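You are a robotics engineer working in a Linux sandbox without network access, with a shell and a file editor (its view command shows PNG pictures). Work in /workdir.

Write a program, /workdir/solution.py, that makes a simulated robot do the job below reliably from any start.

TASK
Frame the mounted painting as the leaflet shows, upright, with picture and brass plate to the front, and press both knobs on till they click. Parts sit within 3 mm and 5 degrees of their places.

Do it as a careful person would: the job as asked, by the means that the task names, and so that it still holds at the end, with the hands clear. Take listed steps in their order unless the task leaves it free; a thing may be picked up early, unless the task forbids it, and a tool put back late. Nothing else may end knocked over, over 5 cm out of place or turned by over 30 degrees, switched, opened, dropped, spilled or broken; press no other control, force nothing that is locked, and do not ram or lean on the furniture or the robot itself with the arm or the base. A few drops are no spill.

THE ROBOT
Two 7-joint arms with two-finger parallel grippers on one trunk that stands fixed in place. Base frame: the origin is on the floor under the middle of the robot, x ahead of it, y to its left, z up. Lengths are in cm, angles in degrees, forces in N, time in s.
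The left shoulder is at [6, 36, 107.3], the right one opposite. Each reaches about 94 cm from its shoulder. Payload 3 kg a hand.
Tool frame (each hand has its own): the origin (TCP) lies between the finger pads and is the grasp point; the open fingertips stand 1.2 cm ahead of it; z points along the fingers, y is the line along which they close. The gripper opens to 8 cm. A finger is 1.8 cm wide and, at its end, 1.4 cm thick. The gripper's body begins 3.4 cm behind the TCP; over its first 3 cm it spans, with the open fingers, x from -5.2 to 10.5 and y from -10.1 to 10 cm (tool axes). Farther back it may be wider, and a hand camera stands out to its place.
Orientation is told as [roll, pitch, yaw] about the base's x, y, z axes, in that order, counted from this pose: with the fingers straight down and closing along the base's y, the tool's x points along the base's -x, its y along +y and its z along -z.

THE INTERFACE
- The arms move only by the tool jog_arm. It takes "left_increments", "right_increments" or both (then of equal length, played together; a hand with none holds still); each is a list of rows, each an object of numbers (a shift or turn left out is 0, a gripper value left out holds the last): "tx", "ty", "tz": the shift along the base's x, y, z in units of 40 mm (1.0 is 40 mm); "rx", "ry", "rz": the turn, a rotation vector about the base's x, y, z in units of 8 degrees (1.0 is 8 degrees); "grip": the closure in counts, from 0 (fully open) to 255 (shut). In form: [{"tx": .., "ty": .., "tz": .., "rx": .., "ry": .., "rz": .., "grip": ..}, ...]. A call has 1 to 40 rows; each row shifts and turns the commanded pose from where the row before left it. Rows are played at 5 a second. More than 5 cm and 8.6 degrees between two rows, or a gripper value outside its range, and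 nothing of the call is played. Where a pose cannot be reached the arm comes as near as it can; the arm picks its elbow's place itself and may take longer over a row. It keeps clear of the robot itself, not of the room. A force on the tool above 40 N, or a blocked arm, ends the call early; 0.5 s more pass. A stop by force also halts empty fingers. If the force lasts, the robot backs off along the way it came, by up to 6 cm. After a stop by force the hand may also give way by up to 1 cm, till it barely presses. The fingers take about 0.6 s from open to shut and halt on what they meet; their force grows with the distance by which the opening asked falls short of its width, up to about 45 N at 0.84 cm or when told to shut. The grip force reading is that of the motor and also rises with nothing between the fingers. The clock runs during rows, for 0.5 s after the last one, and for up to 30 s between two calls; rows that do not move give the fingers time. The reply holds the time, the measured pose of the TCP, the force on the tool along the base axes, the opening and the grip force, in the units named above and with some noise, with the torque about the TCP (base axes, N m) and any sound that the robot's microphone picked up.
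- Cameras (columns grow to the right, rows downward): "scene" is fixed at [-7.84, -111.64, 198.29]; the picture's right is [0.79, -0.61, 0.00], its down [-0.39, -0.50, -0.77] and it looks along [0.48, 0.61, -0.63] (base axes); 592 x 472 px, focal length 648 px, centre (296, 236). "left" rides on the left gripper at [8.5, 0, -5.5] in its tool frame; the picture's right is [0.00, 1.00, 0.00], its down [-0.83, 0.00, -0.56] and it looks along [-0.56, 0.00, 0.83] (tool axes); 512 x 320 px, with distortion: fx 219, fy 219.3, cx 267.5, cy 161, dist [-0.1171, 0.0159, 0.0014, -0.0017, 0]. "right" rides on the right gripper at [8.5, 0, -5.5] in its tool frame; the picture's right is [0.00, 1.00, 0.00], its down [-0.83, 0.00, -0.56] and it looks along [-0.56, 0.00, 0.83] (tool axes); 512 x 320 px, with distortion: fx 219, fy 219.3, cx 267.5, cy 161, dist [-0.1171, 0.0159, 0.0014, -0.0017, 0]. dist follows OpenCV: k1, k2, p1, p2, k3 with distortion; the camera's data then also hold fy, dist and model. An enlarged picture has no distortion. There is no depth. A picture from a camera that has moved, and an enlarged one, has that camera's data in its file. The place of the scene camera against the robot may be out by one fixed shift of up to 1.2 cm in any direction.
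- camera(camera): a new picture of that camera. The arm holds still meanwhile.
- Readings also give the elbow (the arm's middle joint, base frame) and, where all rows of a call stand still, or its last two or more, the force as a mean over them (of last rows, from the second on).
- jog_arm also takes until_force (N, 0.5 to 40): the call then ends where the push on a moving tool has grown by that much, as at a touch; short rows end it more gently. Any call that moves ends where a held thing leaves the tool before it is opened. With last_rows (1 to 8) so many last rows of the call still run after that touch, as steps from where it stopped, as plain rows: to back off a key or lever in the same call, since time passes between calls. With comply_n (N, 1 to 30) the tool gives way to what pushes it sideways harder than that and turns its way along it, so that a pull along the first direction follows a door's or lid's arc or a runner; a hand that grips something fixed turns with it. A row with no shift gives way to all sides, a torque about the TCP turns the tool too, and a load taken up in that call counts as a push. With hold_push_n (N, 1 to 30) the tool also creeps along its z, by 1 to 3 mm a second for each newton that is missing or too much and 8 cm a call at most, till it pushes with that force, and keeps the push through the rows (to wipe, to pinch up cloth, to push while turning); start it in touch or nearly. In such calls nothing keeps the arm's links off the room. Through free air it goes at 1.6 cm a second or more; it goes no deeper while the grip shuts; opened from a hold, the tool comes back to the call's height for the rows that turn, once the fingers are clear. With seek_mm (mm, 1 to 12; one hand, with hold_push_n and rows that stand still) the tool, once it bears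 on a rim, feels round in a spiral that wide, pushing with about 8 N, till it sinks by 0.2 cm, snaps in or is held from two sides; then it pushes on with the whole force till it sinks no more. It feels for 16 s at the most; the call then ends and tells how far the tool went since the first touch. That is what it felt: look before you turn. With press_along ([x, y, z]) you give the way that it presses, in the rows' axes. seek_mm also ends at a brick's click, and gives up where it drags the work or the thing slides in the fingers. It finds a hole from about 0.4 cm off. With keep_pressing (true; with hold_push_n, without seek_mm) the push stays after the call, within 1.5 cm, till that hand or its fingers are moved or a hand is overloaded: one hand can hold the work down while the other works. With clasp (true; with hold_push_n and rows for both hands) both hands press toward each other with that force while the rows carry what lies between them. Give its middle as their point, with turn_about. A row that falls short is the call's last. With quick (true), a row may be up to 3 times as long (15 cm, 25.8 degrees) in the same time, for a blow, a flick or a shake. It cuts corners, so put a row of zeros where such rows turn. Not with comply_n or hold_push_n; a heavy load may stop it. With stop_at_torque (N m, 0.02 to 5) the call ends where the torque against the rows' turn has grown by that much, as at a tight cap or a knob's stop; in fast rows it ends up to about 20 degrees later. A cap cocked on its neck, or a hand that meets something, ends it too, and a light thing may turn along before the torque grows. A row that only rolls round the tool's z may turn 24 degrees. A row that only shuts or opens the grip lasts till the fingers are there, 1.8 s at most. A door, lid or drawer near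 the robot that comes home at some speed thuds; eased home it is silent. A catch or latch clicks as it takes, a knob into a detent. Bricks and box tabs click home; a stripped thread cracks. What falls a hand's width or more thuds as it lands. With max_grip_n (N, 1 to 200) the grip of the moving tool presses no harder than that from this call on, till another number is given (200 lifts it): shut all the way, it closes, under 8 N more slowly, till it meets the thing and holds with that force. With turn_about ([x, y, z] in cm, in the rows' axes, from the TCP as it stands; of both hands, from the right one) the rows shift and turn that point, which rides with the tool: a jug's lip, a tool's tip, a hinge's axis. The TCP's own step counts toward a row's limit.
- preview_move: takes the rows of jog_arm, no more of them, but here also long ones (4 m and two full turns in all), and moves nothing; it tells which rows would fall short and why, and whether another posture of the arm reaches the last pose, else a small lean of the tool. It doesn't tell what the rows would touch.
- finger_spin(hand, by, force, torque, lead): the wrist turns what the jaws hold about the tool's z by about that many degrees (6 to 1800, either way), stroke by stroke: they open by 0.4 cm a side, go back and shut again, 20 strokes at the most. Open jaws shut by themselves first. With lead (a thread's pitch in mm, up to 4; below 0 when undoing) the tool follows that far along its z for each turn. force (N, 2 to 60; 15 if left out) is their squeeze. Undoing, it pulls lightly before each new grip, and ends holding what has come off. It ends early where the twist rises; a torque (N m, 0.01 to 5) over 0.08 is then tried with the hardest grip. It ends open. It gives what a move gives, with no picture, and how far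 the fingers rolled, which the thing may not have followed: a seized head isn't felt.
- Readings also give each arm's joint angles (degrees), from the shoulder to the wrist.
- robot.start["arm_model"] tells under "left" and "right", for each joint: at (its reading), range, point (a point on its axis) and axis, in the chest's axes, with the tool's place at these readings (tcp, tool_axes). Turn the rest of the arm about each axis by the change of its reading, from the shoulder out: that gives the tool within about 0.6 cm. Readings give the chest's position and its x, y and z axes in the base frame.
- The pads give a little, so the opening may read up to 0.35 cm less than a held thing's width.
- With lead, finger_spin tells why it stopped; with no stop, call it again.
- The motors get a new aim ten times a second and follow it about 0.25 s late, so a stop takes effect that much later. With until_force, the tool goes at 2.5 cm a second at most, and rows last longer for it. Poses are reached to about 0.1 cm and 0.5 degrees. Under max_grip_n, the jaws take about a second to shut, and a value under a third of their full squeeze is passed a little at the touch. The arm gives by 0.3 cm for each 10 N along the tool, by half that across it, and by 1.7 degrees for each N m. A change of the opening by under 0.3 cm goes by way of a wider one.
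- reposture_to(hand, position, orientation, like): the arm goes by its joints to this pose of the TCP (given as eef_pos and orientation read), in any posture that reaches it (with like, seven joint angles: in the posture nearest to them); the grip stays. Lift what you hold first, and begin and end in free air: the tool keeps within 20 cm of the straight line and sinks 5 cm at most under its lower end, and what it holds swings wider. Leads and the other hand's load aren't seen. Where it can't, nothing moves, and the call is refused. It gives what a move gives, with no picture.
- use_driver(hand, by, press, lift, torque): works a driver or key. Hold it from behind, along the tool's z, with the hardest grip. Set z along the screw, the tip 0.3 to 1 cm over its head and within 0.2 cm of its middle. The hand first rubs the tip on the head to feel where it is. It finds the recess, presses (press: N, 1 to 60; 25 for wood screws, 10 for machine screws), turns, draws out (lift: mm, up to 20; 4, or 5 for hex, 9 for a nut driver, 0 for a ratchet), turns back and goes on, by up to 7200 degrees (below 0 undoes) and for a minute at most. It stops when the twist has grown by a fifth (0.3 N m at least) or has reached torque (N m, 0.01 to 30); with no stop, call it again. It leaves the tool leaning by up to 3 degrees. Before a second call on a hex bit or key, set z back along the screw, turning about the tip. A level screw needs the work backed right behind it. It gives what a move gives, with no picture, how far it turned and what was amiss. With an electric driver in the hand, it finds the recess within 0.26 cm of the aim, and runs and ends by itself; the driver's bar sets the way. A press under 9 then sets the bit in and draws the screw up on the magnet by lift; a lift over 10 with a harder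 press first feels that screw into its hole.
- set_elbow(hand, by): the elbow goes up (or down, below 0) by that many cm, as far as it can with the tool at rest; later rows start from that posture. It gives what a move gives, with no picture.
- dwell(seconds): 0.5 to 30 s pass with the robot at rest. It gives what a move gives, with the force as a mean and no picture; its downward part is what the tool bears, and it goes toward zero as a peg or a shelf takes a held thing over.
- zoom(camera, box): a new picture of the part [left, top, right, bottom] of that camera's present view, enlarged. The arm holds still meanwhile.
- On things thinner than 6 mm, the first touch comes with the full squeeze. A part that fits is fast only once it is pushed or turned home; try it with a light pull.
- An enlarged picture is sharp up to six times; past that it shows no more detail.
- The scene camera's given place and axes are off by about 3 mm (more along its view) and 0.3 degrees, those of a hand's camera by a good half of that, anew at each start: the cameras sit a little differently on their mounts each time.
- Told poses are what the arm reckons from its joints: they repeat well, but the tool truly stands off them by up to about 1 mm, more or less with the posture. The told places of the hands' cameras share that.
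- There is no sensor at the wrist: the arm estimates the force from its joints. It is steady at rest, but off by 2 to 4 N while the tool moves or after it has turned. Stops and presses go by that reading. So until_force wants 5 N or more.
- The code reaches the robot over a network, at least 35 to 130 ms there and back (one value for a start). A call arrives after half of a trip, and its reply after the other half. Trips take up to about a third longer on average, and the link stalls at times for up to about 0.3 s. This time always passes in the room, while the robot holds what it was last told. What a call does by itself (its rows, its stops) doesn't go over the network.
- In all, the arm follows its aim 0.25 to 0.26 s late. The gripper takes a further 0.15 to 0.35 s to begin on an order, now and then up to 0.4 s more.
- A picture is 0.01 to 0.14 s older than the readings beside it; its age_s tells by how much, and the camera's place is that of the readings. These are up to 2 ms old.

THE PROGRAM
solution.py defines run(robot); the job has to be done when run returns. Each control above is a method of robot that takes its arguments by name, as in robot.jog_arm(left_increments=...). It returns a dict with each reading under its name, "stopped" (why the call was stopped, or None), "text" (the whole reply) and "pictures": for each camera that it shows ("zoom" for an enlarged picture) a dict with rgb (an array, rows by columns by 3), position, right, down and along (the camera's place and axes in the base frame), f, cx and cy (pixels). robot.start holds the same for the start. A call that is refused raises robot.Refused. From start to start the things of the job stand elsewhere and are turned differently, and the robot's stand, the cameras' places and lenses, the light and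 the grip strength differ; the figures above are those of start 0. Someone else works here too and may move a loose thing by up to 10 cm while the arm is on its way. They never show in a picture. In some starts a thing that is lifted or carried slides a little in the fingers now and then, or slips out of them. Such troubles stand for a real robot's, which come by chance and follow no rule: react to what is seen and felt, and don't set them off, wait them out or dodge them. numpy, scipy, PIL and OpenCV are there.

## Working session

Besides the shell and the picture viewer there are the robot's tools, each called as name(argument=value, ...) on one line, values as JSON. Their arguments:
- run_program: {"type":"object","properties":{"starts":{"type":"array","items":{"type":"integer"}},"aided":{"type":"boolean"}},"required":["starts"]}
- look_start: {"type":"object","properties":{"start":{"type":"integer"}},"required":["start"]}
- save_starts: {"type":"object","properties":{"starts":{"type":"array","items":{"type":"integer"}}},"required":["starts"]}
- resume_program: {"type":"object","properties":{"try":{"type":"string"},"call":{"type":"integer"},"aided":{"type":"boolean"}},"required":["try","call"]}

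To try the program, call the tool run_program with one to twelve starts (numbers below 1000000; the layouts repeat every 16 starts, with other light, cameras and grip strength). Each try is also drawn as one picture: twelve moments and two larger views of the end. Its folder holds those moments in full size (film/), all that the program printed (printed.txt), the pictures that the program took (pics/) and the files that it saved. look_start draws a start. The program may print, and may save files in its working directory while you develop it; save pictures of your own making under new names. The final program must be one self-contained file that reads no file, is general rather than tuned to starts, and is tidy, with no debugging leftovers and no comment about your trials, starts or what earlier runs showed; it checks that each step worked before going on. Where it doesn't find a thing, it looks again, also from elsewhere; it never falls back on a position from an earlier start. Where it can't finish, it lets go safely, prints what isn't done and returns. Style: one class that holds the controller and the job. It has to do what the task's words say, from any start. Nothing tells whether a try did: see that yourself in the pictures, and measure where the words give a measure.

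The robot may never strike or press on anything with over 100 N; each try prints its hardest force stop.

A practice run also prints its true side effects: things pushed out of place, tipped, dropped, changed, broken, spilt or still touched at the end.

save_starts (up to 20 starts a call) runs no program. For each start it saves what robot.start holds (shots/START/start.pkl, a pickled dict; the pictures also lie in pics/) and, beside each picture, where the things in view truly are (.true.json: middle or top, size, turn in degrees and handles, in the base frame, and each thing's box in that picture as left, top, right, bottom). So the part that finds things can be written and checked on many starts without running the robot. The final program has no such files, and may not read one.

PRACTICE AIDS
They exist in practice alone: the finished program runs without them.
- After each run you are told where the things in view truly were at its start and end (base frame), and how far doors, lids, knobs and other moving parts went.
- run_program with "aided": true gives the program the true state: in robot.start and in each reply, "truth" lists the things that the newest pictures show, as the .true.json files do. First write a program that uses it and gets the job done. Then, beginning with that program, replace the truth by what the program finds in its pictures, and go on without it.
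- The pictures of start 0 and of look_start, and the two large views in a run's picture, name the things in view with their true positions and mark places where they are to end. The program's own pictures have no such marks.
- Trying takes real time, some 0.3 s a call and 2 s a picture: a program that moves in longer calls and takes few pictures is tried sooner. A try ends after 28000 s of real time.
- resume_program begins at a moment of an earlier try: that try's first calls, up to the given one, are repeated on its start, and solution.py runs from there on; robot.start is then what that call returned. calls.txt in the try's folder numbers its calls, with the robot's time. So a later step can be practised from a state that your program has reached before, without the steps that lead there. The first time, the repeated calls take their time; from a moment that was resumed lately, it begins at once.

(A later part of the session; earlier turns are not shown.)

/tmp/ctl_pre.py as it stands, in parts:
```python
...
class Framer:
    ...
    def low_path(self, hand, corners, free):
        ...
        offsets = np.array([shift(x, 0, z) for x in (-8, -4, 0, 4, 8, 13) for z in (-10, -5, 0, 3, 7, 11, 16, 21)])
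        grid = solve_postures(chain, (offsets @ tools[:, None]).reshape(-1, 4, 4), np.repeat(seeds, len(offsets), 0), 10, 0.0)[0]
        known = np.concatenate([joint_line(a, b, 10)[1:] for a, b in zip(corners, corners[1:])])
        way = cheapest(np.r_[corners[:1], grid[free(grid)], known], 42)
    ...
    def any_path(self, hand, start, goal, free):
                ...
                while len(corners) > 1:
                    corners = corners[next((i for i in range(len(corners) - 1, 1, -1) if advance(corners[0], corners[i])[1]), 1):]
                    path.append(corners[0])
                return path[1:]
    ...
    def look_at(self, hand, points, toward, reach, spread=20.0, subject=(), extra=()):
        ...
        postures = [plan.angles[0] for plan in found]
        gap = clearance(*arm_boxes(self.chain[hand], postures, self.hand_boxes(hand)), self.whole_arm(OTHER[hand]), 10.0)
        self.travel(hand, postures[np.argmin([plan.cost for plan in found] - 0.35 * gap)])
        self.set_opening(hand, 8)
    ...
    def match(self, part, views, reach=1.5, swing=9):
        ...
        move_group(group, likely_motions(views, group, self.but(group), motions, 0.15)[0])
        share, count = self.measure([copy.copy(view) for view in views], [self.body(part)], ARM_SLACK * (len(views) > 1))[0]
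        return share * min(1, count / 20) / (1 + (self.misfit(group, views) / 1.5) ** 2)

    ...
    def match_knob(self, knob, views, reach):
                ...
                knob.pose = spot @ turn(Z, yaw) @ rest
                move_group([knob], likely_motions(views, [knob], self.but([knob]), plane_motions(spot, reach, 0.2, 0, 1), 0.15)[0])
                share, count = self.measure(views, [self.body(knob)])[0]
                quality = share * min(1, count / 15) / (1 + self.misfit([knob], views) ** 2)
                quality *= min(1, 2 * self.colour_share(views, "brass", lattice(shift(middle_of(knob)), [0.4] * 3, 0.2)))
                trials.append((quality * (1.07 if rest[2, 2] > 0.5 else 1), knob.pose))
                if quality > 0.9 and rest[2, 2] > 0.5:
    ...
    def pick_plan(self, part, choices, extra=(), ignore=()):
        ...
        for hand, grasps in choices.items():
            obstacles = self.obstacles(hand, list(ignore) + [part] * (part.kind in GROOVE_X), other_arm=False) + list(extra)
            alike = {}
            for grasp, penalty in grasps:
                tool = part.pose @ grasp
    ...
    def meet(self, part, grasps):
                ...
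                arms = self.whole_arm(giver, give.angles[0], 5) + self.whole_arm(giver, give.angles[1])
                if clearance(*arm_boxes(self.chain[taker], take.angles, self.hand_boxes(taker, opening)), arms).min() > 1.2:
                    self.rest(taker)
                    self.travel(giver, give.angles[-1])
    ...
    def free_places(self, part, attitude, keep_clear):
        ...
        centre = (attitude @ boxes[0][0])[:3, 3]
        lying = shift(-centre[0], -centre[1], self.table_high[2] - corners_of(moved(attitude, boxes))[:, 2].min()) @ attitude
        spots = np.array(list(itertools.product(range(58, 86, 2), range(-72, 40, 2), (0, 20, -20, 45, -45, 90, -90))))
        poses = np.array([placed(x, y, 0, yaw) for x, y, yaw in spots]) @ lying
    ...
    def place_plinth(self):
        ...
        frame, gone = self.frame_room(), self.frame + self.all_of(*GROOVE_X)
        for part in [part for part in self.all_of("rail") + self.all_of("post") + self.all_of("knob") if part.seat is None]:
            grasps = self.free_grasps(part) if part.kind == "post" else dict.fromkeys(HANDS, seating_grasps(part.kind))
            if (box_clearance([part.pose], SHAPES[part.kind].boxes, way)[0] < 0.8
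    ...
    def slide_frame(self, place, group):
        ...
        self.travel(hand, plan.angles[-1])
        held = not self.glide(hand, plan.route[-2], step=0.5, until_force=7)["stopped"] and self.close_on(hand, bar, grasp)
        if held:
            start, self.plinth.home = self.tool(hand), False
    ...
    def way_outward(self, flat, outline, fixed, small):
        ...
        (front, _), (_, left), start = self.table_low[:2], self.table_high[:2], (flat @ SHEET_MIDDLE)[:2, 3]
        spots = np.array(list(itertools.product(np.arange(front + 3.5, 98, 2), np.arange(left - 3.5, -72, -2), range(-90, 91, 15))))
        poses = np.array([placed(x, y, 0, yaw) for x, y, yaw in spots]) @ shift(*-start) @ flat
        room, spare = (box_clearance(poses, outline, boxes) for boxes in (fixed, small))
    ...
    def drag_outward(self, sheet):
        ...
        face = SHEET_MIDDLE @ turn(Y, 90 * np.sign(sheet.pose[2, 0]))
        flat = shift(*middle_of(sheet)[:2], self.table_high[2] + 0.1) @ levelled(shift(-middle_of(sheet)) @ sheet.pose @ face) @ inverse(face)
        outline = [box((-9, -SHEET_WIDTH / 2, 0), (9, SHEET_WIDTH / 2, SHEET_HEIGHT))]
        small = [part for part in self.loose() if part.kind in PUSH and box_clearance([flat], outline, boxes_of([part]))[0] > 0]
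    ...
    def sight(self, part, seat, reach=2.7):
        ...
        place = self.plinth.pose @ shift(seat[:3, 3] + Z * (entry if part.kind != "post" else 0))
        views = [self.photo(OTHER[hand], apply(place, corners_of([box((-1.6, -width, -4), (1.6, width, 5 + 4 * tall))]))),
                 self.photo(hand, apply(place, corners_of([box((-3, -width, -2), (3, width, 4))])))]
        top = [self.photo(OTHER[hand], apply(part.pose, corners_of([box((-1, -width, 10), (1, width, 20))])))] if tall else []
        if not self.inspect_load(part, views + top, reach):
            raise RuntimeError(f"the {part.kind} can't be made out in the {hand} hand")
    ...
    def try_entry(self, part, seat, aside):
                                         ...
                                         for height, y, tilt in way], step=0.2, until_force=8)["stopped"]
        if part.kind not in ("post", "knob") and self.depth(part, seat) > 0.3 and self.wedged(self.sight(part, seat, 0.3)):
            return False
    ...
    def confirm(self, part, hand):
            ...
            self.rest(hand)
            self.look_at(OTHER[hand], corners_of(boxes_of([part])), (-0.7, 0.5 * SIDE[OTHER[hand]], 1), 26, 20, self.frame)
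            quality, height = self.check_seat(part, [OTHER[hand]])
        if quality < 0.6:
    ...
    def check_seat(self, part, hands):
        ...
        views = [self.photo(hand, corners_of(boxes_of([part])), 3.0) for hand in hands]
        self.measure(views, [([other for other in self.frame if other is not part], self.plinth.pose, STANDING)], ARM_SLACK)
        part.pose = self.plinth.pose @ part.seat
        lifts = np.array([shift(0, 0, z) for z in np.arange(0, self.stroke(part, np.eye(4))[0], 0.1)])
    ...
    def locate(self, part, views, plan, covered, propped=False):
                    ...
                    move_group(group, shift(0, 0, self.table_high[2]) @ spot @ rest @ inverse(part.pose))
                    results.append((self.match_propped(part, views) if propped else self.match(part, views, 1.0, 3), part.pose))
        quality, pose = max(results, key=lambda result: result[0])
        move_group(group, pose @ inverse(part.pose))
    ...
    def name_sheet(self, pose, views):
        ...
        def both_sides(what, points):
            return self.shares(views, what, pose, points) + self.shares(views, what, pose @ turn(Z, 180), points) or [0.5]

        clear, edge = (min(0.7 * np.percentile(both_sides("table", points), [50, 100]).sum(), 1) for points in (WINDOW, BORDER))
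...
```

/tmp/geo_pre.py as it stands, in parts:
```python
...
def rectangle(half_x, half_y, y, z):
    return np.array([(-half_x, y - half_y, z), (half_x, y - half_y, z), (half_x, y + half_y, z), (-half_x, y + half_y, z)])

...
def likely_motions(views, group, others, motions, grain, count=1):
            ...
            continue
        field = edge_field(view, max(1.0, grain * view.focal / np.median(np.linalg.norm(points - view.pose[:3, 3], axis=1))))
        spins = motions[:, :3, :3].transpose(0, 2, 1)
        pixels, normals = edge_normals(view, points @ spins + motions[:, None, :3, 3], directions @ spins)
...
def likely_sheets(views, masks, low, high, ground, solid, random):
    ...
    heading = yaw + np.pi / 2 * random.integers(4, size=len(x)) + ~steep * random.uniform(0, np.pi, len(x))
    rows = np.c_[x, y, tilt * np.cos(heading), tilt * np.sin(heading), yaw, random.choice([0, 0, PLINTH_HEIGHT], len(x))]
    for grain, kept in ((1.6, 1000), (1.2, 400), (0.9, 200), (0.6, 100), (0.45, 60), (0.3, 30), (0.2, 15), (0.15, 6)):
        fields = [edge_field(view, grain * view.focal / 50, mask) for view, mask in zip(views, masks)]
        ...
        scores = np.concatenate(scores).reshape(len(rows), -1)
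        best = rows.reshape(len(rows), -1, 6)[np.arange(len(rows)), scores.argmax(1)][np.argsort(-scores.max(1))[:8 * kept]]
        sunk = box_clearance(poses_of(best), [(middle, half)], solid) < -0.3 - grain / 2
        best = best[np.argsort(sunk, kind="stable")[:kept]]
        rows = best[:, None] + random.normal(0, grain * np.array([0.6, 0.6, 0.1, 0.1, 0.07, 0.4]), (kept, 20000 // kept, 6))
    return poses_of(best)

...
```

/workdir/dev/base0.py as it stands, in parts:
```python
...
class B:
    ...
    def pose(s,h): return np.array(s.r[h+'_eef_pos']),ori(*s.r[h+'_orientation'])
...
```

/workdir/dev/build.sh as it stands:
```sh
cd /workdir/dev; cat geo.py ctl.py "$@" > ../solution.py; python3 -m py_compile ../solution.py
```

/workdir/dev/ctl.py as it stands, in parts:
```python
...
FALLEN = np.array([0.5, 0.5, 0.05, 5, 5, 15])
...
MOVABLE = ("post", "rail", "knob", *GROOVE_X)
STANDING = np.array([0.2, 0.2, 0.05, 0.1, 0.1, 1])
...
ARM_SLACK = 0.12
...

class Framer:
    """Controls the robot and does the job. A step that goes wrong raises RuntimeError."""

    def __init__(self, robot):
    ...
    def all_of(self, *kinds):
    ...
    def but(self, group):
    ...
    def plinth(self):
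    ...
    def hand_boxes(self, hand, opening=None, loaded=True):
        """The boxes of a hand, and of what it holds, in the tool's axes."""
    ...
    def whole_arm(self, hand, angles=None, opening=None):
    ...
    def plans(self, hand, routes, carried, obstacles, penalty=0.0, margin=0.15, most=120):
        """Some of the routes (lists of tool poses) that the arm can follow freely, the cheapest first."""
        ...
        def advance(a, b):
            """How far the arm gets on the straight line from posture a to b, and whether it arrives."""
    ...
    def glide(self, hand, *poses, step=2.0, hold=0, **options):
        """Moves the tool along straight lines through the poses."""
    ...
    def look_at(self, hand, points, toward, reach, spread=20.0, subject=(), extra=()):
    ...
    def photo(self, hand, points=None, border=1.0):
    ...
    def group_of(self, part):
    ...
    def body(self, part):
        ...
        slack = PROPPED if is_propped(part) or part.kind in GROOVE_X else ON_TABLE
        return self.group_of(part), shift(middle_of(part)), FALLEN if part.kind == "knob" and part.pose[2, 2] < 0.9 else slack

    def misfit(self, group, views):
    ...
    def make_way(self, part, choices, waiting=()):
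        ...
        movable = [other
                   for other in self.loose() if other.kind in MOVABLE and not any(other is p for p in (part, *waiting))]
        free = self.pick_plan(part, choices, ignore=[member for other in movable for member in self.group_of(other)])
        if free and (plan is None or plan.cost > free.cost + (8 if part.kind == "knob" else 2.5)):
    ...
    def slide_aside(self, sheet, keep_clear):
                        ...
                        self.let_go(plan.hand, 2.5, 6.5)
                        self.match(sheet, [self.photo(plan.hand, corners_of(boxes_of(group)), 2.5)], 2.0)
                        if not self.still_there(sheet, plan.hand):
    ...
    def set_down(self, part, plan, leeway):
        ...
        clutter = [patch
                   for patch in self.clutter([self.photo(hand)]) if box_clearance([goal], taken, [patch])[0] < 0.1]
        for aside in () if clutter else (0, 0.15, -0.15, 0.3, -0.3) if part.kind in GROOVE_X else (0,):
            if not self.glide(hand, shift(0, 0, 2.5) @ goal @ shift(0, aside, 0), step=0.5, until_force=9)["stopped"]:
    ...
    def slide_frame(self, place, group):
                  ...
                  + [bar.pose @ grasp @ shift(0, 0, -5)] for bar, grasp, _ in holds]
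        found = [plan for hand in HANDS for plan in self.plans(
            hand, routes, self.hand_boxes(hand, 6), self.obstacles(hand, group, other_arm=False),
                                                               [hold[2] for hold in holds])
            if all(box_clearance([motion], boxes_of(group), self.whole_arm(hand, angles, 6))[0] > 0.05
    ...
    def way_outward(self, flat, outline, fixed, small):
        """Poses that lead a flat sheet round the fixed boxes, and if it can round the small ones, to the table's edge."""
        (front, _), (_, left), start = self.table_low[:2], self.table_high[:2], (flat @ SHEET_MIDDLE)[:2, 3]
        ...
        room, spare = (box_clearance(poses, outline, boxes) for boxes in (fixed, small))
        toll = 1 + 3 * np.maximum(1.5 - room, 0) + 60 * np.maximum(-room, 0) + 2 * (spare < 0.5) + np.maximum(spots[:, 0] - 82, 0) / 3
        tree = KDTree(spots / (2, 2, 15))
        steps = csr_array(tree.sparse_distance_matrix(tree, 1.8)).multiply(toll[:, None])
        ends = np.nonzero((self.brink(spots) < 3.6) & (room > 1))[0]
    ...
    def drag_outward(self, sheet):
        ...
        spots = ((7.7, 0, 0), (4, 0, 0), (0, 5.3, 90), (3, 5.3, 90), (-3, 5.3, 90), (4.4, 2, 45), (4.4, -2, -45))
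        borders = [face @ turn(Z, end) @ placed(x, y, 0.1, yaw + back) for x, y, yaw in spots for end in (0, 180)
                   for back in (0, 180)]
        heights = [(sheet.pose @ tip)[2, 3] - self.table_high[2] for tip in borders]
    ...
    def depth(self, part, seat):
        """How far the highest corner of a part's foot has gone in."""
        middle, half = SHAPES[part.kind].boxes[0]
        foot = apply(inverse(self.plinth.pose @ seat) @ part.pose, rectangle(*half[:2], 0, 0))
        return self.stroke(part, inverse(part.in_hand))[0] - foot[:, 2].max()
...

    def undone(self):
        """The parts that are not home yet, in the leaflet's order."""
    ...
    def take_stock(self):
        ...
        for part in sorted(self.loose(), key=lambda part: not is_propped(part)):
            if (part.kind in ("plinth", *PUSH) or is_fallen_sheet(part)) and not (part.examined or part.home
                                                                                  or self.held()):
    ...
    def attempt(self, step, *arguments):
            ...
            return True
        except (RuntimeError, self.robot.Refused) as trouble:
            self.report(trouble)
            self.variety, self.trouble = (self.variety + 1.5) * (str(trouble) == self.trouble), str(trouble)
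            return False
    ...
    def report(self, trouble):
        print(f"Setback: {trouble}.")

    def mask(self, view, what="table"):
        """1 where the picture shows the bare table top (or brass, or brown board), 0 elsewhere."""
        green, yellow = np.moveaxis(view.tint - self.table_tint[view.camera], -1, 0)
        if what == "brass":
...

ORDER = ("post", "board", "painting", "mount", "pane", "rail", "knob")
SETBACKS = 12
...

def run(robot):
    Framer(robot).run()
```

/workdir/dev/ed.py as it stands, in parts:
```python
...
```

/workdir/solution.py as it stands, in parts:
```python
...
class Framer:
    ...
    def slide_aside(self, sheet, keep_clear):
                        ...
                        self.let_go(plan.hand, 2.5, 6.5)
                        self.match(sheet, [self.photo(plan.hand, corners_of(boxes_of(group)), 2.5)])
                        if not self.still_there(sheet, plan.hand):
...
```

View /workdir/runs/044_start129/m0201_028_mount.jpg

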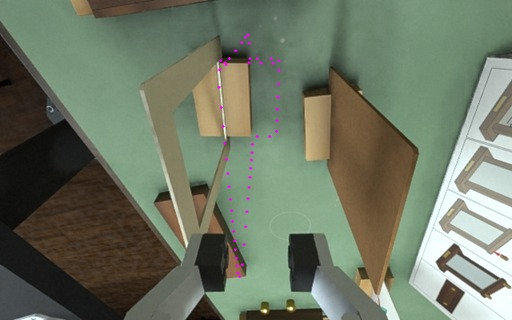

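```bash
cd /workdir/dev; cp /tmp/geo_pre.py geo.py; cp /tmp/ctl_pre.py ctl.py; python3 - <<'E'
from ed import *
def R(s,a,b):
    assert s.count(a)==1,(s.count(a),a); return s.replace(a,b)
g=rd('geo.py')
g=R(g,'''np.array([(-half_x, y - half_y, z), (half_x, y - half_y, z), (half_x, y + half_y, z), (-half_x, y + half_y, z)])''',
 '''np.array([(a * half_x, y + b * half_y, z) for a, b in ((-1, -1), (1, -1), (1, 1), (-1, 1))])''')
g=R(g,'''        field = edge_field(view, max(1.0, grain * view.focal / np.median(np.linalg.norm(points - view.pose[:3, 3], axis=1))))
''','''        away = np.median(np.linalg.norm(points - view.pose[:3, 3], axis=1))
        field = edge_field(view, max(1.0, grain * view.focal / away))
''')
g=R(g,'''    rows = np.c_[x, y, tilt * np.cos(heading), tilt * np.sin(heading), yaw, random.choice([0, 0, PLINTH_HEIGHT], len(x))]
''','''    raised = random.choice([0, 0, PLINTH_HEIGHT], len(x))
    rows = np.c_[x, y, tilt * np.cos(heading), tilt * np.sin(heading), yaw, raised]
''')
g=R(g,'''        best = rows.reshape(len(rows), -1, 6)[np.arange(len(rows)), scores.argmax(1)][np.argsort(-scores.max(1))[:8 * kept]]
''','''        best = rows.reshape(len(rows), -1, 6)[np.arange(len(rows)), scores.argmax(1)]
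        best = best[np.argsort(-scores.max(1))[:8 * kept]]
''')
g=R(g,'''        rows = best[:, None] + random.normal(0, grain * np.array([0.6, 0.6, 0.1, 0.1, 0.07, 0.4]), (kept, 20000 // kept, 6))
''','''        scatter = grain * np.array([0.6, 0.6, 0.1, 0.1, 0.07, 0.4])
        rows = best[:, None] + random.normal(0, scatter, (kept, 20000 // kept, 6))
''')
wr('geo.py',g)
s=rd('ctl.py')
s=R(s,'corners_of(boxes_of(group)), 2.5)], 2.0)','corners_of(boxes_of(group)), 2.5)])')
s=R(s,'''        grid = solve_postures(chain, (offsets @ tools[:, None]).reshape(-1, 4, 4), np.repeat(seeds, len(offsets), 0), 10, 0.0)[0]
''','''        targets = (offsets @ tools[:, None]).reshape(-1, 4, 4)
        grid = solve_postures(chain, targets, np.repeat(seeds, len(offsets), 0), 10, 0.0)[0]
''')
s=R(s,'''                    corners = corners[next((i for i in range(len(corners) - 1, 1, -1) if advance(corners[0], corners[i])[1]), 1):]
''','''                    shortcuts = (i for i in range(len(corners) - 1, 1, -1) if advance(corners[0], corners[i])[1])
                    corners = corners[next(shortcuts, 1):]
''')
s=R(s,'''        gap = clearance(*arm_boxes(self.chain[hand], postures, self.hand_boxes(hand)), self.whole_arm(OTHER[hand]), 10.0)
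''','''        arm = arm_boxes(self.chain[hand], postures, self.hand_boxes(hand))
        gap = clearance(*arm, self.whole_arm(OTHER[hand]), 10.0)
''')
s=R(s,'''        return self.group_of(part), shift(middle_of(part)), FALLEN if part.kind == "knob" and part.pose[2, 2] < 0.9 else slack
''','''        if part.kind == "knob" and part.pose[2, 2] < 0.9:
            slack = FALLEN
        return self.group_of(part), shift(middle_of(part)), slack
''')
s=R(s,'''        share, count = self.measure([copy.copy(view) for view in views], [self.body(part)], ARM_SLACK * (len(views) > 1))[0]
''','''        copies = [copy.copy(view) for view in views]
        share, count = self.measure(copies, [self.body(part)], ARM_SLACK * (len(views) > 1))[0]
''')
s=R(s,'''                move_group([knob], likely_motions(views, [knob], self.but([knob]), plane_motions(spot, reach, 0.2, 0, 1), 0.15)[0])
''','''                motions = plane_motions(spot, reach, 0.2, 0, 1)
                move_group([knob], likely_motions(views, [knob], self.but([knob]), motions, 0.15)[0])
''')
s=R(s,'''                quality *= min(1, 2 * self.colour_share(views, "brass", lattice(shift(middle_of(knob)), [0.4] * 3, 0.2)))
''','''                core = lattice(shift(middle_of(knob)), [0.4] * 3, 0.2)
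                quality *= min(1, 2 * self.colour_share(views, "brass", core))
''')
s=R(s,'''            obstacles = self.obstacles(hand, list(ignore) + [part] * (part.kind in GROOVE_X), other_arm=False) + list(extra)
            alike = {}
''','''            ignored = list(ignore) + [part] * (part.kind in GROOVE_X)
            obstacles, alike = self.obstacles(hand, ignored, other_arm=False) + list(extra), {}
''')
s=R(s,'''for other in self.loose() if other.kind in MOVABLE and not any(other is p for p in (part, *waiting))]''',
'''for other in self.loose()
                   if other.kind in MOVABLE and not any(other is p for p in (part, *waiting))]''')
s=R(s,'''                if clearance(*arm_boxes(self.chain[taker], take.angles, self.hand_boxes(taker, opening)), arms).min() > 1.2:
''','''                coming = arm_boxes(self.chain[taker], take.angles, self.hand_boxes(taker, opening))
                if clearance(*coming, arms).min() > 1.2:
''')
s=R(s,'''.min() > 1 and box_clearance([end], boxes, keep_clear)[0] > 2.0 \\
''','''.min() > 1 \\
                    and box_clearance([end], boxes, keep_clear)[0] > 2.0 \\
''')
s=R(s,'''        lying = shift(-centre[0], -centre[1], self.table_high[2] - corners_of(moved(attitude, boxes))[:, 2].min()) @ attitude
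''','''        lowest = corners_of(moved(attitude, boxes))[:, 2].min()
        lying = shift(-centre[0], -centre[1], self.table_high[2] - lowest) @ attitude
''')
s=R(s,'''for patch in self.clutter([self.photo(hand)]) if box_clearance(''','''for patch in self.clutter([self.photo(hand)])
                   if box_clearance(''')
s=R(s,'''        for part in [part for part in self.all_of("rail") + self.all_of("post") + self.all_of("knob") if part.seat is None]:
''','''        for part in [part for kind in ("rail", "post", "knob") for part in self.all_of(kind) if part.seat is None]:
''')
s=R(s,'''        found = [plan for hand in HANDS for plan in self.plans(
            hand, routes, self.hand_boxes(hand, 6), self.obstacles(hand, group, other_arm=False), [hold[2] for hold in holds])
''','''        penalty = [hold[2] for hold in holds]
        found = [plan for hand in HANDS for plan in self.plans(
            hand, routes, self.hand_boxes(hand, 6), self.obstacles(hand, group, other_arm=False), penalty)
''')
s=R(s,'''        held = not self.glide(hand, plan.route[-2], step=0.5, until_force=7)["stopped"] and self.close_on(hand, bar, grasp)
''','''        blocked = self.glide(hand, plan.route[-2], step=0.5, until_force=7)["stopped"]
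        held = not blocked and self.close_on(hand, bar, grasp)
''')
s=R(s,'''Poses that lead a flat sheet round the fixed boxes, and if it can round the small ones, to the table's edge.''','''Poses that lead a flat sheet to the table's edge, round the fixed boxes and if it can the small ones.''')
s=R(s,'''        spots = np.array(list(itertools.product(np.arange(front + 3.5, 98, 2), np.arange(left - 3.5, -72, -2), range(-90, 91, 15))))
''','''        xs, ys = np.arange(front + 3.5, 98, 2), np.arange(left - 3.5, -72, -2)
        spots = np.array(list(itertools.product(xs, ys, range(-90, 91, 15))))
''')
s=R(s,''' + 2 * (spare < 0.5) + np.maximum(spots[:, 0] - 82, 0) / 3
''',''' + 2 * (spare < 0.5)
        toll += np.maximum(spots[:, 0] - 82, 0) / 3
''')
s=R(s,'''        flat = shift(*middle_of(sheet)[:2], self.table_high[2] + 0.1) @ levelled(shift(-middle_of(sheet)) @ sheet.pose @ face) @ inverse(face)
''','''        attitude = levelled(shift(-middle_of(sheet)) @ sheet.pose @ face)
        flat = shift(*middle_of(sheet)[:2], self.table_high[2] + 0.1) @ attitude @ inverse(face)
''')
s=R(s,'''yaw + back) for x, y, yaw in spots for end''','''yaw + back)
                   for x, y, yaw in spots for end''')
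s=R(s,'''        views = [self.photo(OTHER[hand], apply(place, corners_of([box((-1.6, -width, -4), (1.6, width, 5 + 4 * tall))]))),
                 self.photo(hand, apply(place, corners_of([box((-3, -width, -2), (3, width, 4))])))]
        top = [self.photo(OTHER[hand], apply(part.pose, corners_of([box((-1, -width, 10), (1, width, 20))])))] if tall else []
''','''        front, above, upper = (corners_of([box((-depth, -width, low), (depth, width, high))])
                               for depth, low, high in ((1.6, -4, 5 + 4 * tall), (3, -2, 4), (1, 10, 20)))
        views = [self.photo(OTHER[hand], apply(place, front)), self.photo(hand, apply(place, above))]
        top = [self.photo(OTHER[hand], apply(part.pose, upper))] if tall else []
''')
s=R(s,'''self.depth(part, seat) > 0.3 and self.wedged(''','''self.depth(part, seat) > 0.3 \\
                and self.wedged(''')
s=R(s,'''            self.look_at(OTHER[hand], corners_of(boxes_of([part])), (-0.7, 0.5 * SIDE[OTHER[hand]], 1), 26, 20, self.frame)
''','''            toward = (-0.7, 0.5 * SIDE[OTHER[hand]], 1)
            self.look_at(OTHER[hand], corners_of(boxes_of([part])), toward, 26, 20, self.frame)
''')
s=R(s,'''        self.measure(views, [([other for other in self.frame if other is not part], self.plinth.pose, STANDING)], ARM_SLACK)
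''','''        others = [other for other in self.frame if other is not part]
        self.measure(views, [(others, self.plinth.pose, STANDING)], ARM_SLACK)
''')
s=R(s,'''is_fallen_sheet(part)) and not (part.examined''','''is_fallen_sheet(part)) \\
                    and not (part.examined''')
s=R(s,'''                    results.append((self.match_propped(part, views) if propped else self.match(part, views, 1.0, 3), part.pose))
''','''                    quality = self.match_propped(part, views) if propped else self.match(part, views, 1.0, 3)
                    results.append((quality, part.pose))
''')
s=R(s,'''            return self.shares(views, what, pose, points) + self.shares(views, what, pose @ turn(Z, 180), points) or [0.5]
''','''            front, back = (self.shares(views, what, side, points) for side in (pose, pose @ turn(Z, 180)))
            return front + back or [0.5]
''')
s=R(s,'''        middle, half = SHAPES[part.kind].boxes[0]
        foot = apply''','''        half = SHAPES[part.kind].boxes[0][1]
        foot = apply''')
s=R(s,'''            self.report(trouble)
''','''            self.report(trouble)
''')
s=R(s,'''        print(f"Setback: {trouble}.")

    def mask(''','''        print(f"Setback: {trouble}.")

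    # ------------------------------------------------------------ finding the parts

    def mask(''')
s=R(s,'''    def undone(self):''','''    # ------------------------------------------------------------ the job

    def undone(self):''')
# constants: all in front of the class
i=s.index('ORDER = ("post"'); j=s.index('\n\ndef run(robot):')
consts=s[i:j]; s=s[:i]+s[j:].lstrip('\n')
s=R(s,'''

class Framer:''',consts+'''

class Framer:''')
wr('ctl.py',s)
E
python3 wrap.py; sed -n '/^REST = /,/^class Framer/p' ctl.py; tail -12 ctl.py; sh build.sh; awk 'length>120' ../solution.py | wc -l; wc ../solution.py; cat all.sh
```

```text
        way.append(raised @ shift(0, 0, lip / np.cos(np.radians(askew)) - BITE) @ turn(X, askew)
                   @ shift(0, 0, lip - FINGERTIP))
    ways = ((0, 0.5, 0, 6), (0.2, 0.7, 25, 8), (0.35, 0.7, 45, 9), (0.3, 0.6, 65, 10), (0.65, 0.65, 45, 12),
            (0.65, 0.6, 65, 13))
                    penalty.append(off / spread + 3 * (scale - 1) + 6 * unseen + 4 * outside
                                   + self.random.uniform(0, 0.3))
        flip = max(SHEET_FLIPS,
                   key=lambda flip: max(self.shares(views, "leaves", painting.pose @ flip, LEAVES), default=0.03))
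        moves = sorted(itertools.product(range(-90, 91, 10), range(-24, 25, 2)),
                       key=lambda m: abs(m[0]) / 6 + abs(m[1]))
        holds = [(bar, grasp, penalty) for bar in self.frame if bar.kind in BARS
                 for grasp, penalty in seating_grasps(bar.kind)]
            grasp = min(grasps,
                        key=lambda grasp: (not self.seating_plans(sheet, plan.hand, [(grasp, 0.0)]), grasp[2, 3]))
        small = [part for part in self.loose()
                 if part.kind in PUSH and box_clearance([flat], outline, boxes_of([part]))[0] > 0]
            leg = [between(flat @ SHEET_MIDDLE, place @ SHEET_MIDDLE, share) @ inverse(SHEET_MIDDLE)
                   for share in np.linspace(0, 1, 16)]
        clear, edge = (min(0.7 * np.percentile(both_sides("table", points), [50, 100]).sum(), 1)
                       for points in (WINDOW, BORDER))
REST = {hand: placed(46, 40 * SIDE[hand], 120) @ DOWN for hand in HANDS}
JOINT_LEVER = np.radians([75, 75, 45, 55, 25, 35, 15])
ON_TABLE = np.array([0.5, 0.5, 0, 0, 0, 4])
FALLEN = np.array([0.5, 0.5, 0.05, 5, 5, 15])
PROPPED = np.array([0.5, 0.5, 0.5, 5, 5, 4])
IN_SLOT = np.array([0.5, 0.5, 0, 0, 1, 4])
BETWEEN_PADS = np.array([0.5, 0.01, 0.5, 0.03, 4, 0.03])
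IN_SOCKET = np.array([0.03, 0.03, 0, 2, 0.2, 1.5])
MOVABLE = ("post", "rail", "knob", *GROOVE_X)
STANDING = np.array([0.2, 0.2, 0.05, 0.1, 0.1, 1])
SEATED = np.array([0.03, 0.03, 0.5, 0.1, 0.1, 0.1])
PUSH = {"post": 22, "rail": 14, "knob": 32}
STANDS = 0.88
ARM_SLACK = 0.12
BITE = 1.4  # how far from a sheet's edge it is taken
SAG = 2.5  # room left under a carried sheet, which may slide in the fingers
ROCKING = [(0, Z, 8), (0, X, 5), (15, Y, 3)]  # height of the pivot on a sheet, axis and angle
ORDER = ("post", "board", "painting", "mount", "pane", "rail", "knob")
SETBACKS = 12
KIT = {"leaflet": 1, "plinth": 1, "block": 4, "rail": 1, "post": 2, "knob": 2}
WINDOW = lattice(shift(0, 0, 10), (0, 3, 4.5), 0.3)
LEAVES = lattice(shift(0, 0, 5.5), (0, 2.5, 1.8), 0.2)
BORDER = np.concatenate([lattice(shift(0, y, 11), (0, 0, 5), 0.3) for y in (-5.6, 5.6)])
GROOVED_FACE = lattice(shift(0, 1.1, 13), (1.25, 0, 4), 0.05)[:, 0, ::5]
PLATE = lattice(shift(-4, 0, -1.2), (0, 2, 0.3), 0.25)
SURVEY = {"left": [((72, 0, 122), -2), ((66, 30, 120), 8), ((48, 14, 116), 4)],
          "right": [((52, -22, 118), -24), ((74, -26, 122), -28), ((64, -62, 118), -42)]}


class Framer:
                    patch = corners_of([box((54, middle - 30, 75), (100, middle + 30, 75.1))])
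                    toward = eye - patch.mean(0) + self.random.uniform(-spread, spread, 3) * [1, 2, 0]
                    self.look_at(hand, patch, toward, np.linalg.norm(toward), 6)
                    views.append(self.photo(hand, patch, 3))
                self.rest(hand)
        finally:
            self.unknown = []
        return views


def run(robot):
    Framer(robot).run()
0
  2569  16922 141850 ../solution.py
export OMP_NUM_THREADS=1 OPENBLAS_NUM_THREADS=1; cd /workdir/dev; python3 -c "import fake"
(python3 fake.py 0 1 2 3 4 5 6 7 > /tmp/f0.txt 2>&1 &  python3 fake.py 8 9 10 11 12 13 14 15 > /tmp/f1.txt 2>&1; wait); cat /tmp/f0.txt /tmp/f1.txt | grep -v "is framed"
```

```bash
cd /workdir/dev; python3 - <<'E'
from ed import *
s=rd('ctl.py')
s=span(s,'REST = {hand','\n\nclass Framer','''# ---------------------------------------------------------------- the controller

KIT = {"leaflet": 1, "plinth": 1, "block": 4, "rail": 1, "post": 2, "knob": 2}
ORDER = ("post", "board", "painting", "mount", "pane", "rail", "knob")
MOVABLE = ("post", "rail", "knob", *GROOVE_X)
PUSH = {"post": 22, "rail": 14, "knob": 32}  # force that presses a part home
SETBACKS = 12  # how many in a row end the job

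REST = {hand: placed(46, 40 * SIDE[hand], 120) @ DOWN for hand in HANDS}
JOINT_LEVER = np.radians([75, 75, 45, 55, 25, 35, 15])
STANDS = 0.88  # how plumb a knob has to be put down so that it stays upright
BITE = 1.4  # how far from a sheet's edge it is taken
SAG = 2.5  # room left under a carried sheet, which may slide in the fingers
ROCKING = [(0, Z, 8), (0, X, 5), (15, Y, 3)]  # height of the pivot on a sheet, axis and angle

# How far a fit may shift a thing along, and turn it about, each axis.
ON_TABLE = np.array([0.5, 0.5, 0, 0, 0, 4])
FALLEN = np.array([0.5, 0.5, 0.05, 5, 5, 15])
PROPPED = np.array([0.5, 0.5, 0.5, 5, 5, 4])
IN_SLOT = np.array([0.5, 0.5, 0, 0, 1, 4])
BETWEEN_PADS = np.array([0.5, 0.01, 0.5, 0.03, 4, 0.03])
IN_SOCKET = np.array([0.03, 0.03, 0, 2, 0.2, 1.5])
STANDING = np.array([0.2, 0.2, 0.05, 0.1, 0.1, 1])
SEATED = np.array([0.03, 0.03, 0.5, 0.1, 0.1, 0.1])
ARM_SLACK = 0.12

# Patches of the parts, in their own axes, whose colours tell sheets and sides apart.
WINDOW = lattice(shift(0, 0, 10), (0, 3, 4.5), 0.3)
LEAVES = lattice(shift(0, 0, 5.5), (0, 2.5, 1.8), 0.2)
BORDER = np.concatenate([lattice(shift(0, y, 11), (0, 0, 5), 0.3) for y in (-5.6, 5.6)])
GROOVED_FACE = lattice(shift(0, 1.1, 13), (1.25, 0, 4), 0.05)[:, 0, ::5]
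PLATE = lattice(shift(-4, 0, -1.2), (0, 2, 0.3), 0.25)

# Where each camera looks over the table from, and the y of the strip that it looks at.
SURVEY = {"left": [((72, 0, 122), -2), ((66, 30, 120), 8), ((48, 14, 116), 4)],
          "right": [((52, -22, 118), -24), ((74, -26, 122), -28), ((64, -62, 118), -42)]}
''')
wr('ctl.py',s)
E
sh build.sh; head -20 fake.py | cut -c1-160; time sh all.sh | cut -c1-160
```

```text
import sys,pickle,json,time,traceback,importlib.util,warnings
warnings.filterwarnings('ignore')
import numpy as np
np.set_printoptions(precision=2, suppress=True, linewidth=200)
src=open('/workdir/dev/geo.py').read()+open('/workdir/dev/ctl.py').read()
import os
if not os.path.exists('/tmp/sol_fake.py') or open('/tmp/sol_fake.py').read()!=src: open('/tmp/sol_fake.py','w').write(src)
sys.path.insert(0,'/tmp')
from sol_fake import *
import sol_fake as S
TN={'frame plinth':'plinth','grooved post':'post','clear pane':'pane','window mount':'mount','mounted painting':'painting','backing board':'board','top rail':'r
def truth(k):
    T={}
    for c in('scene','left','right'):
        d=json.load(open(f'/workdir/shots/{k}/pics/000_{c}.true.json'))
        for t in (d if isinstance(d,list) else d['things']):
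            T[(TN.get(t['name']),)+tuple(t['centre'])]=t
    return T
def part_of(kind,c,yaw):
    P=placed(*c,yaw+90)
0 OK 427 calls 120 pics 41 s park rail [62. 18.]; park post [74. 32.]; park knob [ 60. -26.]; park knob [ 62. -38.]; post r (12, 0) y0 c2.1; slide mount [-4.  0
     {'set_': 2.5, 'meet': 4.0, 'pres': 7.1} rail/set_ z6 x7 n4, post/set_ z23 x18 n7, knob/set_ z6 x6 n2, knob/set_ z6 x8 n2, post/meet z24 x19 n4, post/pres z
1 OK 411 calls 120 pics 37 s park rail [ 64. -50.]; park post [68. 28.]; park knob [ 64. -64.]; park knob [ 70. -32.]; slide mount [-2.  0.] -30; board l (0, 24
     {'set_': 2.5, 'meet': 1.7, 'pres': 6.5} rail/set_ z9 x9 n2, post/set_ z23 x15 n5, knob/set_ z9 x10 n4, knob/set_ z6 x14 n1, post/meet z23 x14 n4, post/pres
2 OK 416 calls 118 pics 36 s park rail [ 60. -32.]; park post [ 60. -62.]; park knob [66. 28.]; park knob [ 76. -66.]; board l (0, 24) y3 c3.8; painting r (0, 6
     {'set_': 3.8, 'meet': 2.1, 'pres': 6.2} rail/set_ z6 x6 n1, post/set_ z23 x7 n6, knob/set_ z19 x14 n6, knob/set_ z22 x23 n6, post/meet z17 x19 n4, post/pre
3 OK 432 calls 122 pics 34 s park rail [ 60. -30.]; park post [68. 24.]; park knob [ 76. -60.]; park knob [ 70. -64.]; slide pane [ 3. -7.] -30; slide mount [-6
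     {'set_': 2.8, 'meet': 1.5, 'pres': 6.9} rail/set_ z6 x6 n1, post/set_ z7 x7 n3, knob/set_ z17 x18 n4, knob/set_ z17 x19 n3, post/meet z14 x8 n4, post/pres 
4 OK 418 calls 118 pics 38 s park rail [ 62. -44.]; park post [60. 20.]; park knob [ 70. -54.]; park knob [ 70. -38.]; board l (0, 30) y0 c6.7; slide pane [0. 0
     {'set_': 2.9, 'meet': 2.2, 'pres': 6.3} rail/set_ z6 x6 n1, post/set_ z23 x8 n5, knob/set_ z6 x10 n4, knob/set_ z8 x11 n3, post/meet z28 x14 n5, post/pres 
5 OK 402 calls 118 pics 52 s park rail [ 62. -46.]; park post [60. 20.]; park knob [ 70. -42.]; park knob [ 68. -52.]; board l (0, 24) y3 c3.3; painting r (0, 1
     {'set_': 2.1, 'meet': 1.9, 'pres': 6.7} rail/set_ z9 x6 n2, post/set_ z9 x6 n5, knob/set_ z8 x13 n2, knob/set_ z8 x10 n3, post/meet z15 x10 n2, post/pres z
6 OK 395 calls 118 pics 34 s park rail [ 64. -50.]; park post [ 68. -66.]; park knob [ 70. -42.]; park knob [ 74. -40.]; board l (0, 18) y3 c3.4; painting r (0,
     {'set_': 2.0, 'meet': 1.2, 'pres': 6.4} rail/set_ z8 x8 n3, post/set_ z7 x7 n5, knob/set_ z9 x12 n3, knob/set_ z9 x16 n3, post/meet z17 x17 n3, post/pres z
7 OK 409 calls 118 pics 33 s park rail [62. 26.]; park post [ 84. -46.]; park knob [ 60. -28.]; park knob [ 82. -38.]; board l (0, 12) y3 c2.9; painting r (0, 3
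     {'set_': 2.3, 'meet': 1.7, 'pres': 6.0} rail/set_ z22 x11 n8, post/set_ z10 x21 n3, knob/set_ z6 x6 n2, knob/set_ z6 x16 n2, post/meet z22 x15 n4, post/pre
8 OK 425 calls 114 pics 42 s park rail [ 76. -60.]; park post [68. 36.]; park knob [ 60. -26.]; park knob [ 68. -66.]; slide pane [ 6. -5.] 0; board l (0, 12) y
     {'set_': 3.4, 'meet': 4.7, 'pres': 6.2} rail/set_ z17 x18 n5, post/set_ z23 x14 n7, knob/set_ z6 x6 n2, knob/set_ z17 x16 n4, post/meet z25 x15 n7, post/pr
9 OK 397 calls 118 pics 38 s park rail [ 60. -32.]; park post [68. 38.]; park knob [ 68. -36.]; park knob [ 74. -34.]; board l (0, 24) y3 c3.6; painting r (0, 6
     {'set_': 3.0, 'meet': 1.8, 'pres': 7.4} rail/set_ z6 x6 n1, post/set_ z23 x13 n7, knob/set_ z6 x11 n1, knob/set_ z8 x11 n2, post/meet z29 x19 n6, post/pres
10 OK 402 calls 124 pics 31 s park rail [ 60. -34.]; park post [ 66. -50.]; park knob [ 74. -38.]; park knob [ 66. -38.]; board l (0, 42) y3 c8.8; painting r (0
     {'set_': 2.0, 'meet': 1.0, 'pres': 6.5} rail/set_ z6 x6 n2, post/set_ z10 x10 n4, knob/set_ z8 x14 n2, knob/set_ z7 x12 n2, post/meet z16 x20 n2, post/pres
11 OK 411 calls 118 pics 42 s park rail [60. 18.]; park post [72. 32.]; park knob [ 64. -40.]; park knob [ 60. -26.]; board l (0, 24) y3 c3.8; painting r (0, 18
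     {'set_': 3.1, 'meet': 1.9, 'pres': 8.0} rail/set_ z6 x3 n5, post/set_ z23 x18 n5, knob/set_ z7 x10 n3, knob/set_ z6 x6 n2, post/meet z25 x12 n4, post/pres 
12 OK 428 calls 118 pics 45 s park rail [62. 18.]; park post [70. 32.]; park knob [ 60. -36.]; park knob [68. 20.]; board l (0, 36) y0 c7.0; painting r (0, 6) y
     {'set_': 2.4, 'meet': 3.6, 'pres': 7.1} rail/set_ z6 x6 n2, post/set_ z7 x7 n5, knob/set_ z6 x4 n3, knob/set_ z6 x9 n2, post/meet z15 x11 n4, post/pres z16
13 OK 413 calls 118 pics 43 s park rail [ 62. -46.]; park post [70. 34.]; park knob [ 60. -26.]; park knob [ 68. -52.]; board l (0, 12) y0 c2.2; painting r (0, 
     {'set_': 3.6, 'meet': 2.2, 'pres': 6.2} rail/set_ z6 x4 n3, post/set_ z23 x13 n7, knob/set_ z6 x6 n2, knob/set_ z22 x14 n4, post/meet z25 x16 n5, post/pres
14 OK 416 calls 118 pics 36 s park rail [ 62. -56.]; park post [68. 24.]; park knob [ 72. -66.]; park knob [ 60. -26.]; board l (0, 18) y0 c4.4; painting r (0, 
     {'set_': 3.6, 'meet': 1.8, 'pres': 6.2} rail/set_ z22 x14 n4, post/set_ z23 x14 n5, knob/set_ z17 x20 n4, knob/set_ z6 x6 n2, post/meet z25 x15 n6, post/pr
15 OK 414 calls 120 pics 34 s park rail [ 60. -46.]; park post [74. 34.]; park knob [ 70. -38.]; park knob [ 66. -40.]; slide mount [-1.  6.] 60; board l (0, 42
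     {'set_': 2.7, 'meet': 2.0, 'pres': 6.4} rail/set_ z7 x6 n2, post/set_ z23 x19 n6, knob/set_ z8 x14 n2, knob/set_ z6 x12 n1, post/meet z27 x21 n5, post/pres
real	5m14.900s
user	10m12.424s
sys	0m5.009s
```

```bash
cd /workdir/dev; python3 - <<'E'
from ed import *
s=rd('ctl.py')
s=rep(s,'except (RuntimeError, self.robot.Refused) as trouble:','except (RuntimeError, ValueError, IndexError, self.robot.Refused) as trouble:')
wr('ctl.py',s)
E
cp geo.py geo_v13.py; cp ctl.py ctl_v13.py; sh build.sh; cp ../solution.py sol_clean_v13.py; grep -c "Dbg\|pickle" ../solution.py; grep -n "^class \|open(" ../solution.py; md5sum ../solution.py
```

```text
0
881:class Framer:
e0ecbfaf689fb54bf11d8a7a149aab0f  ../solution.py
```

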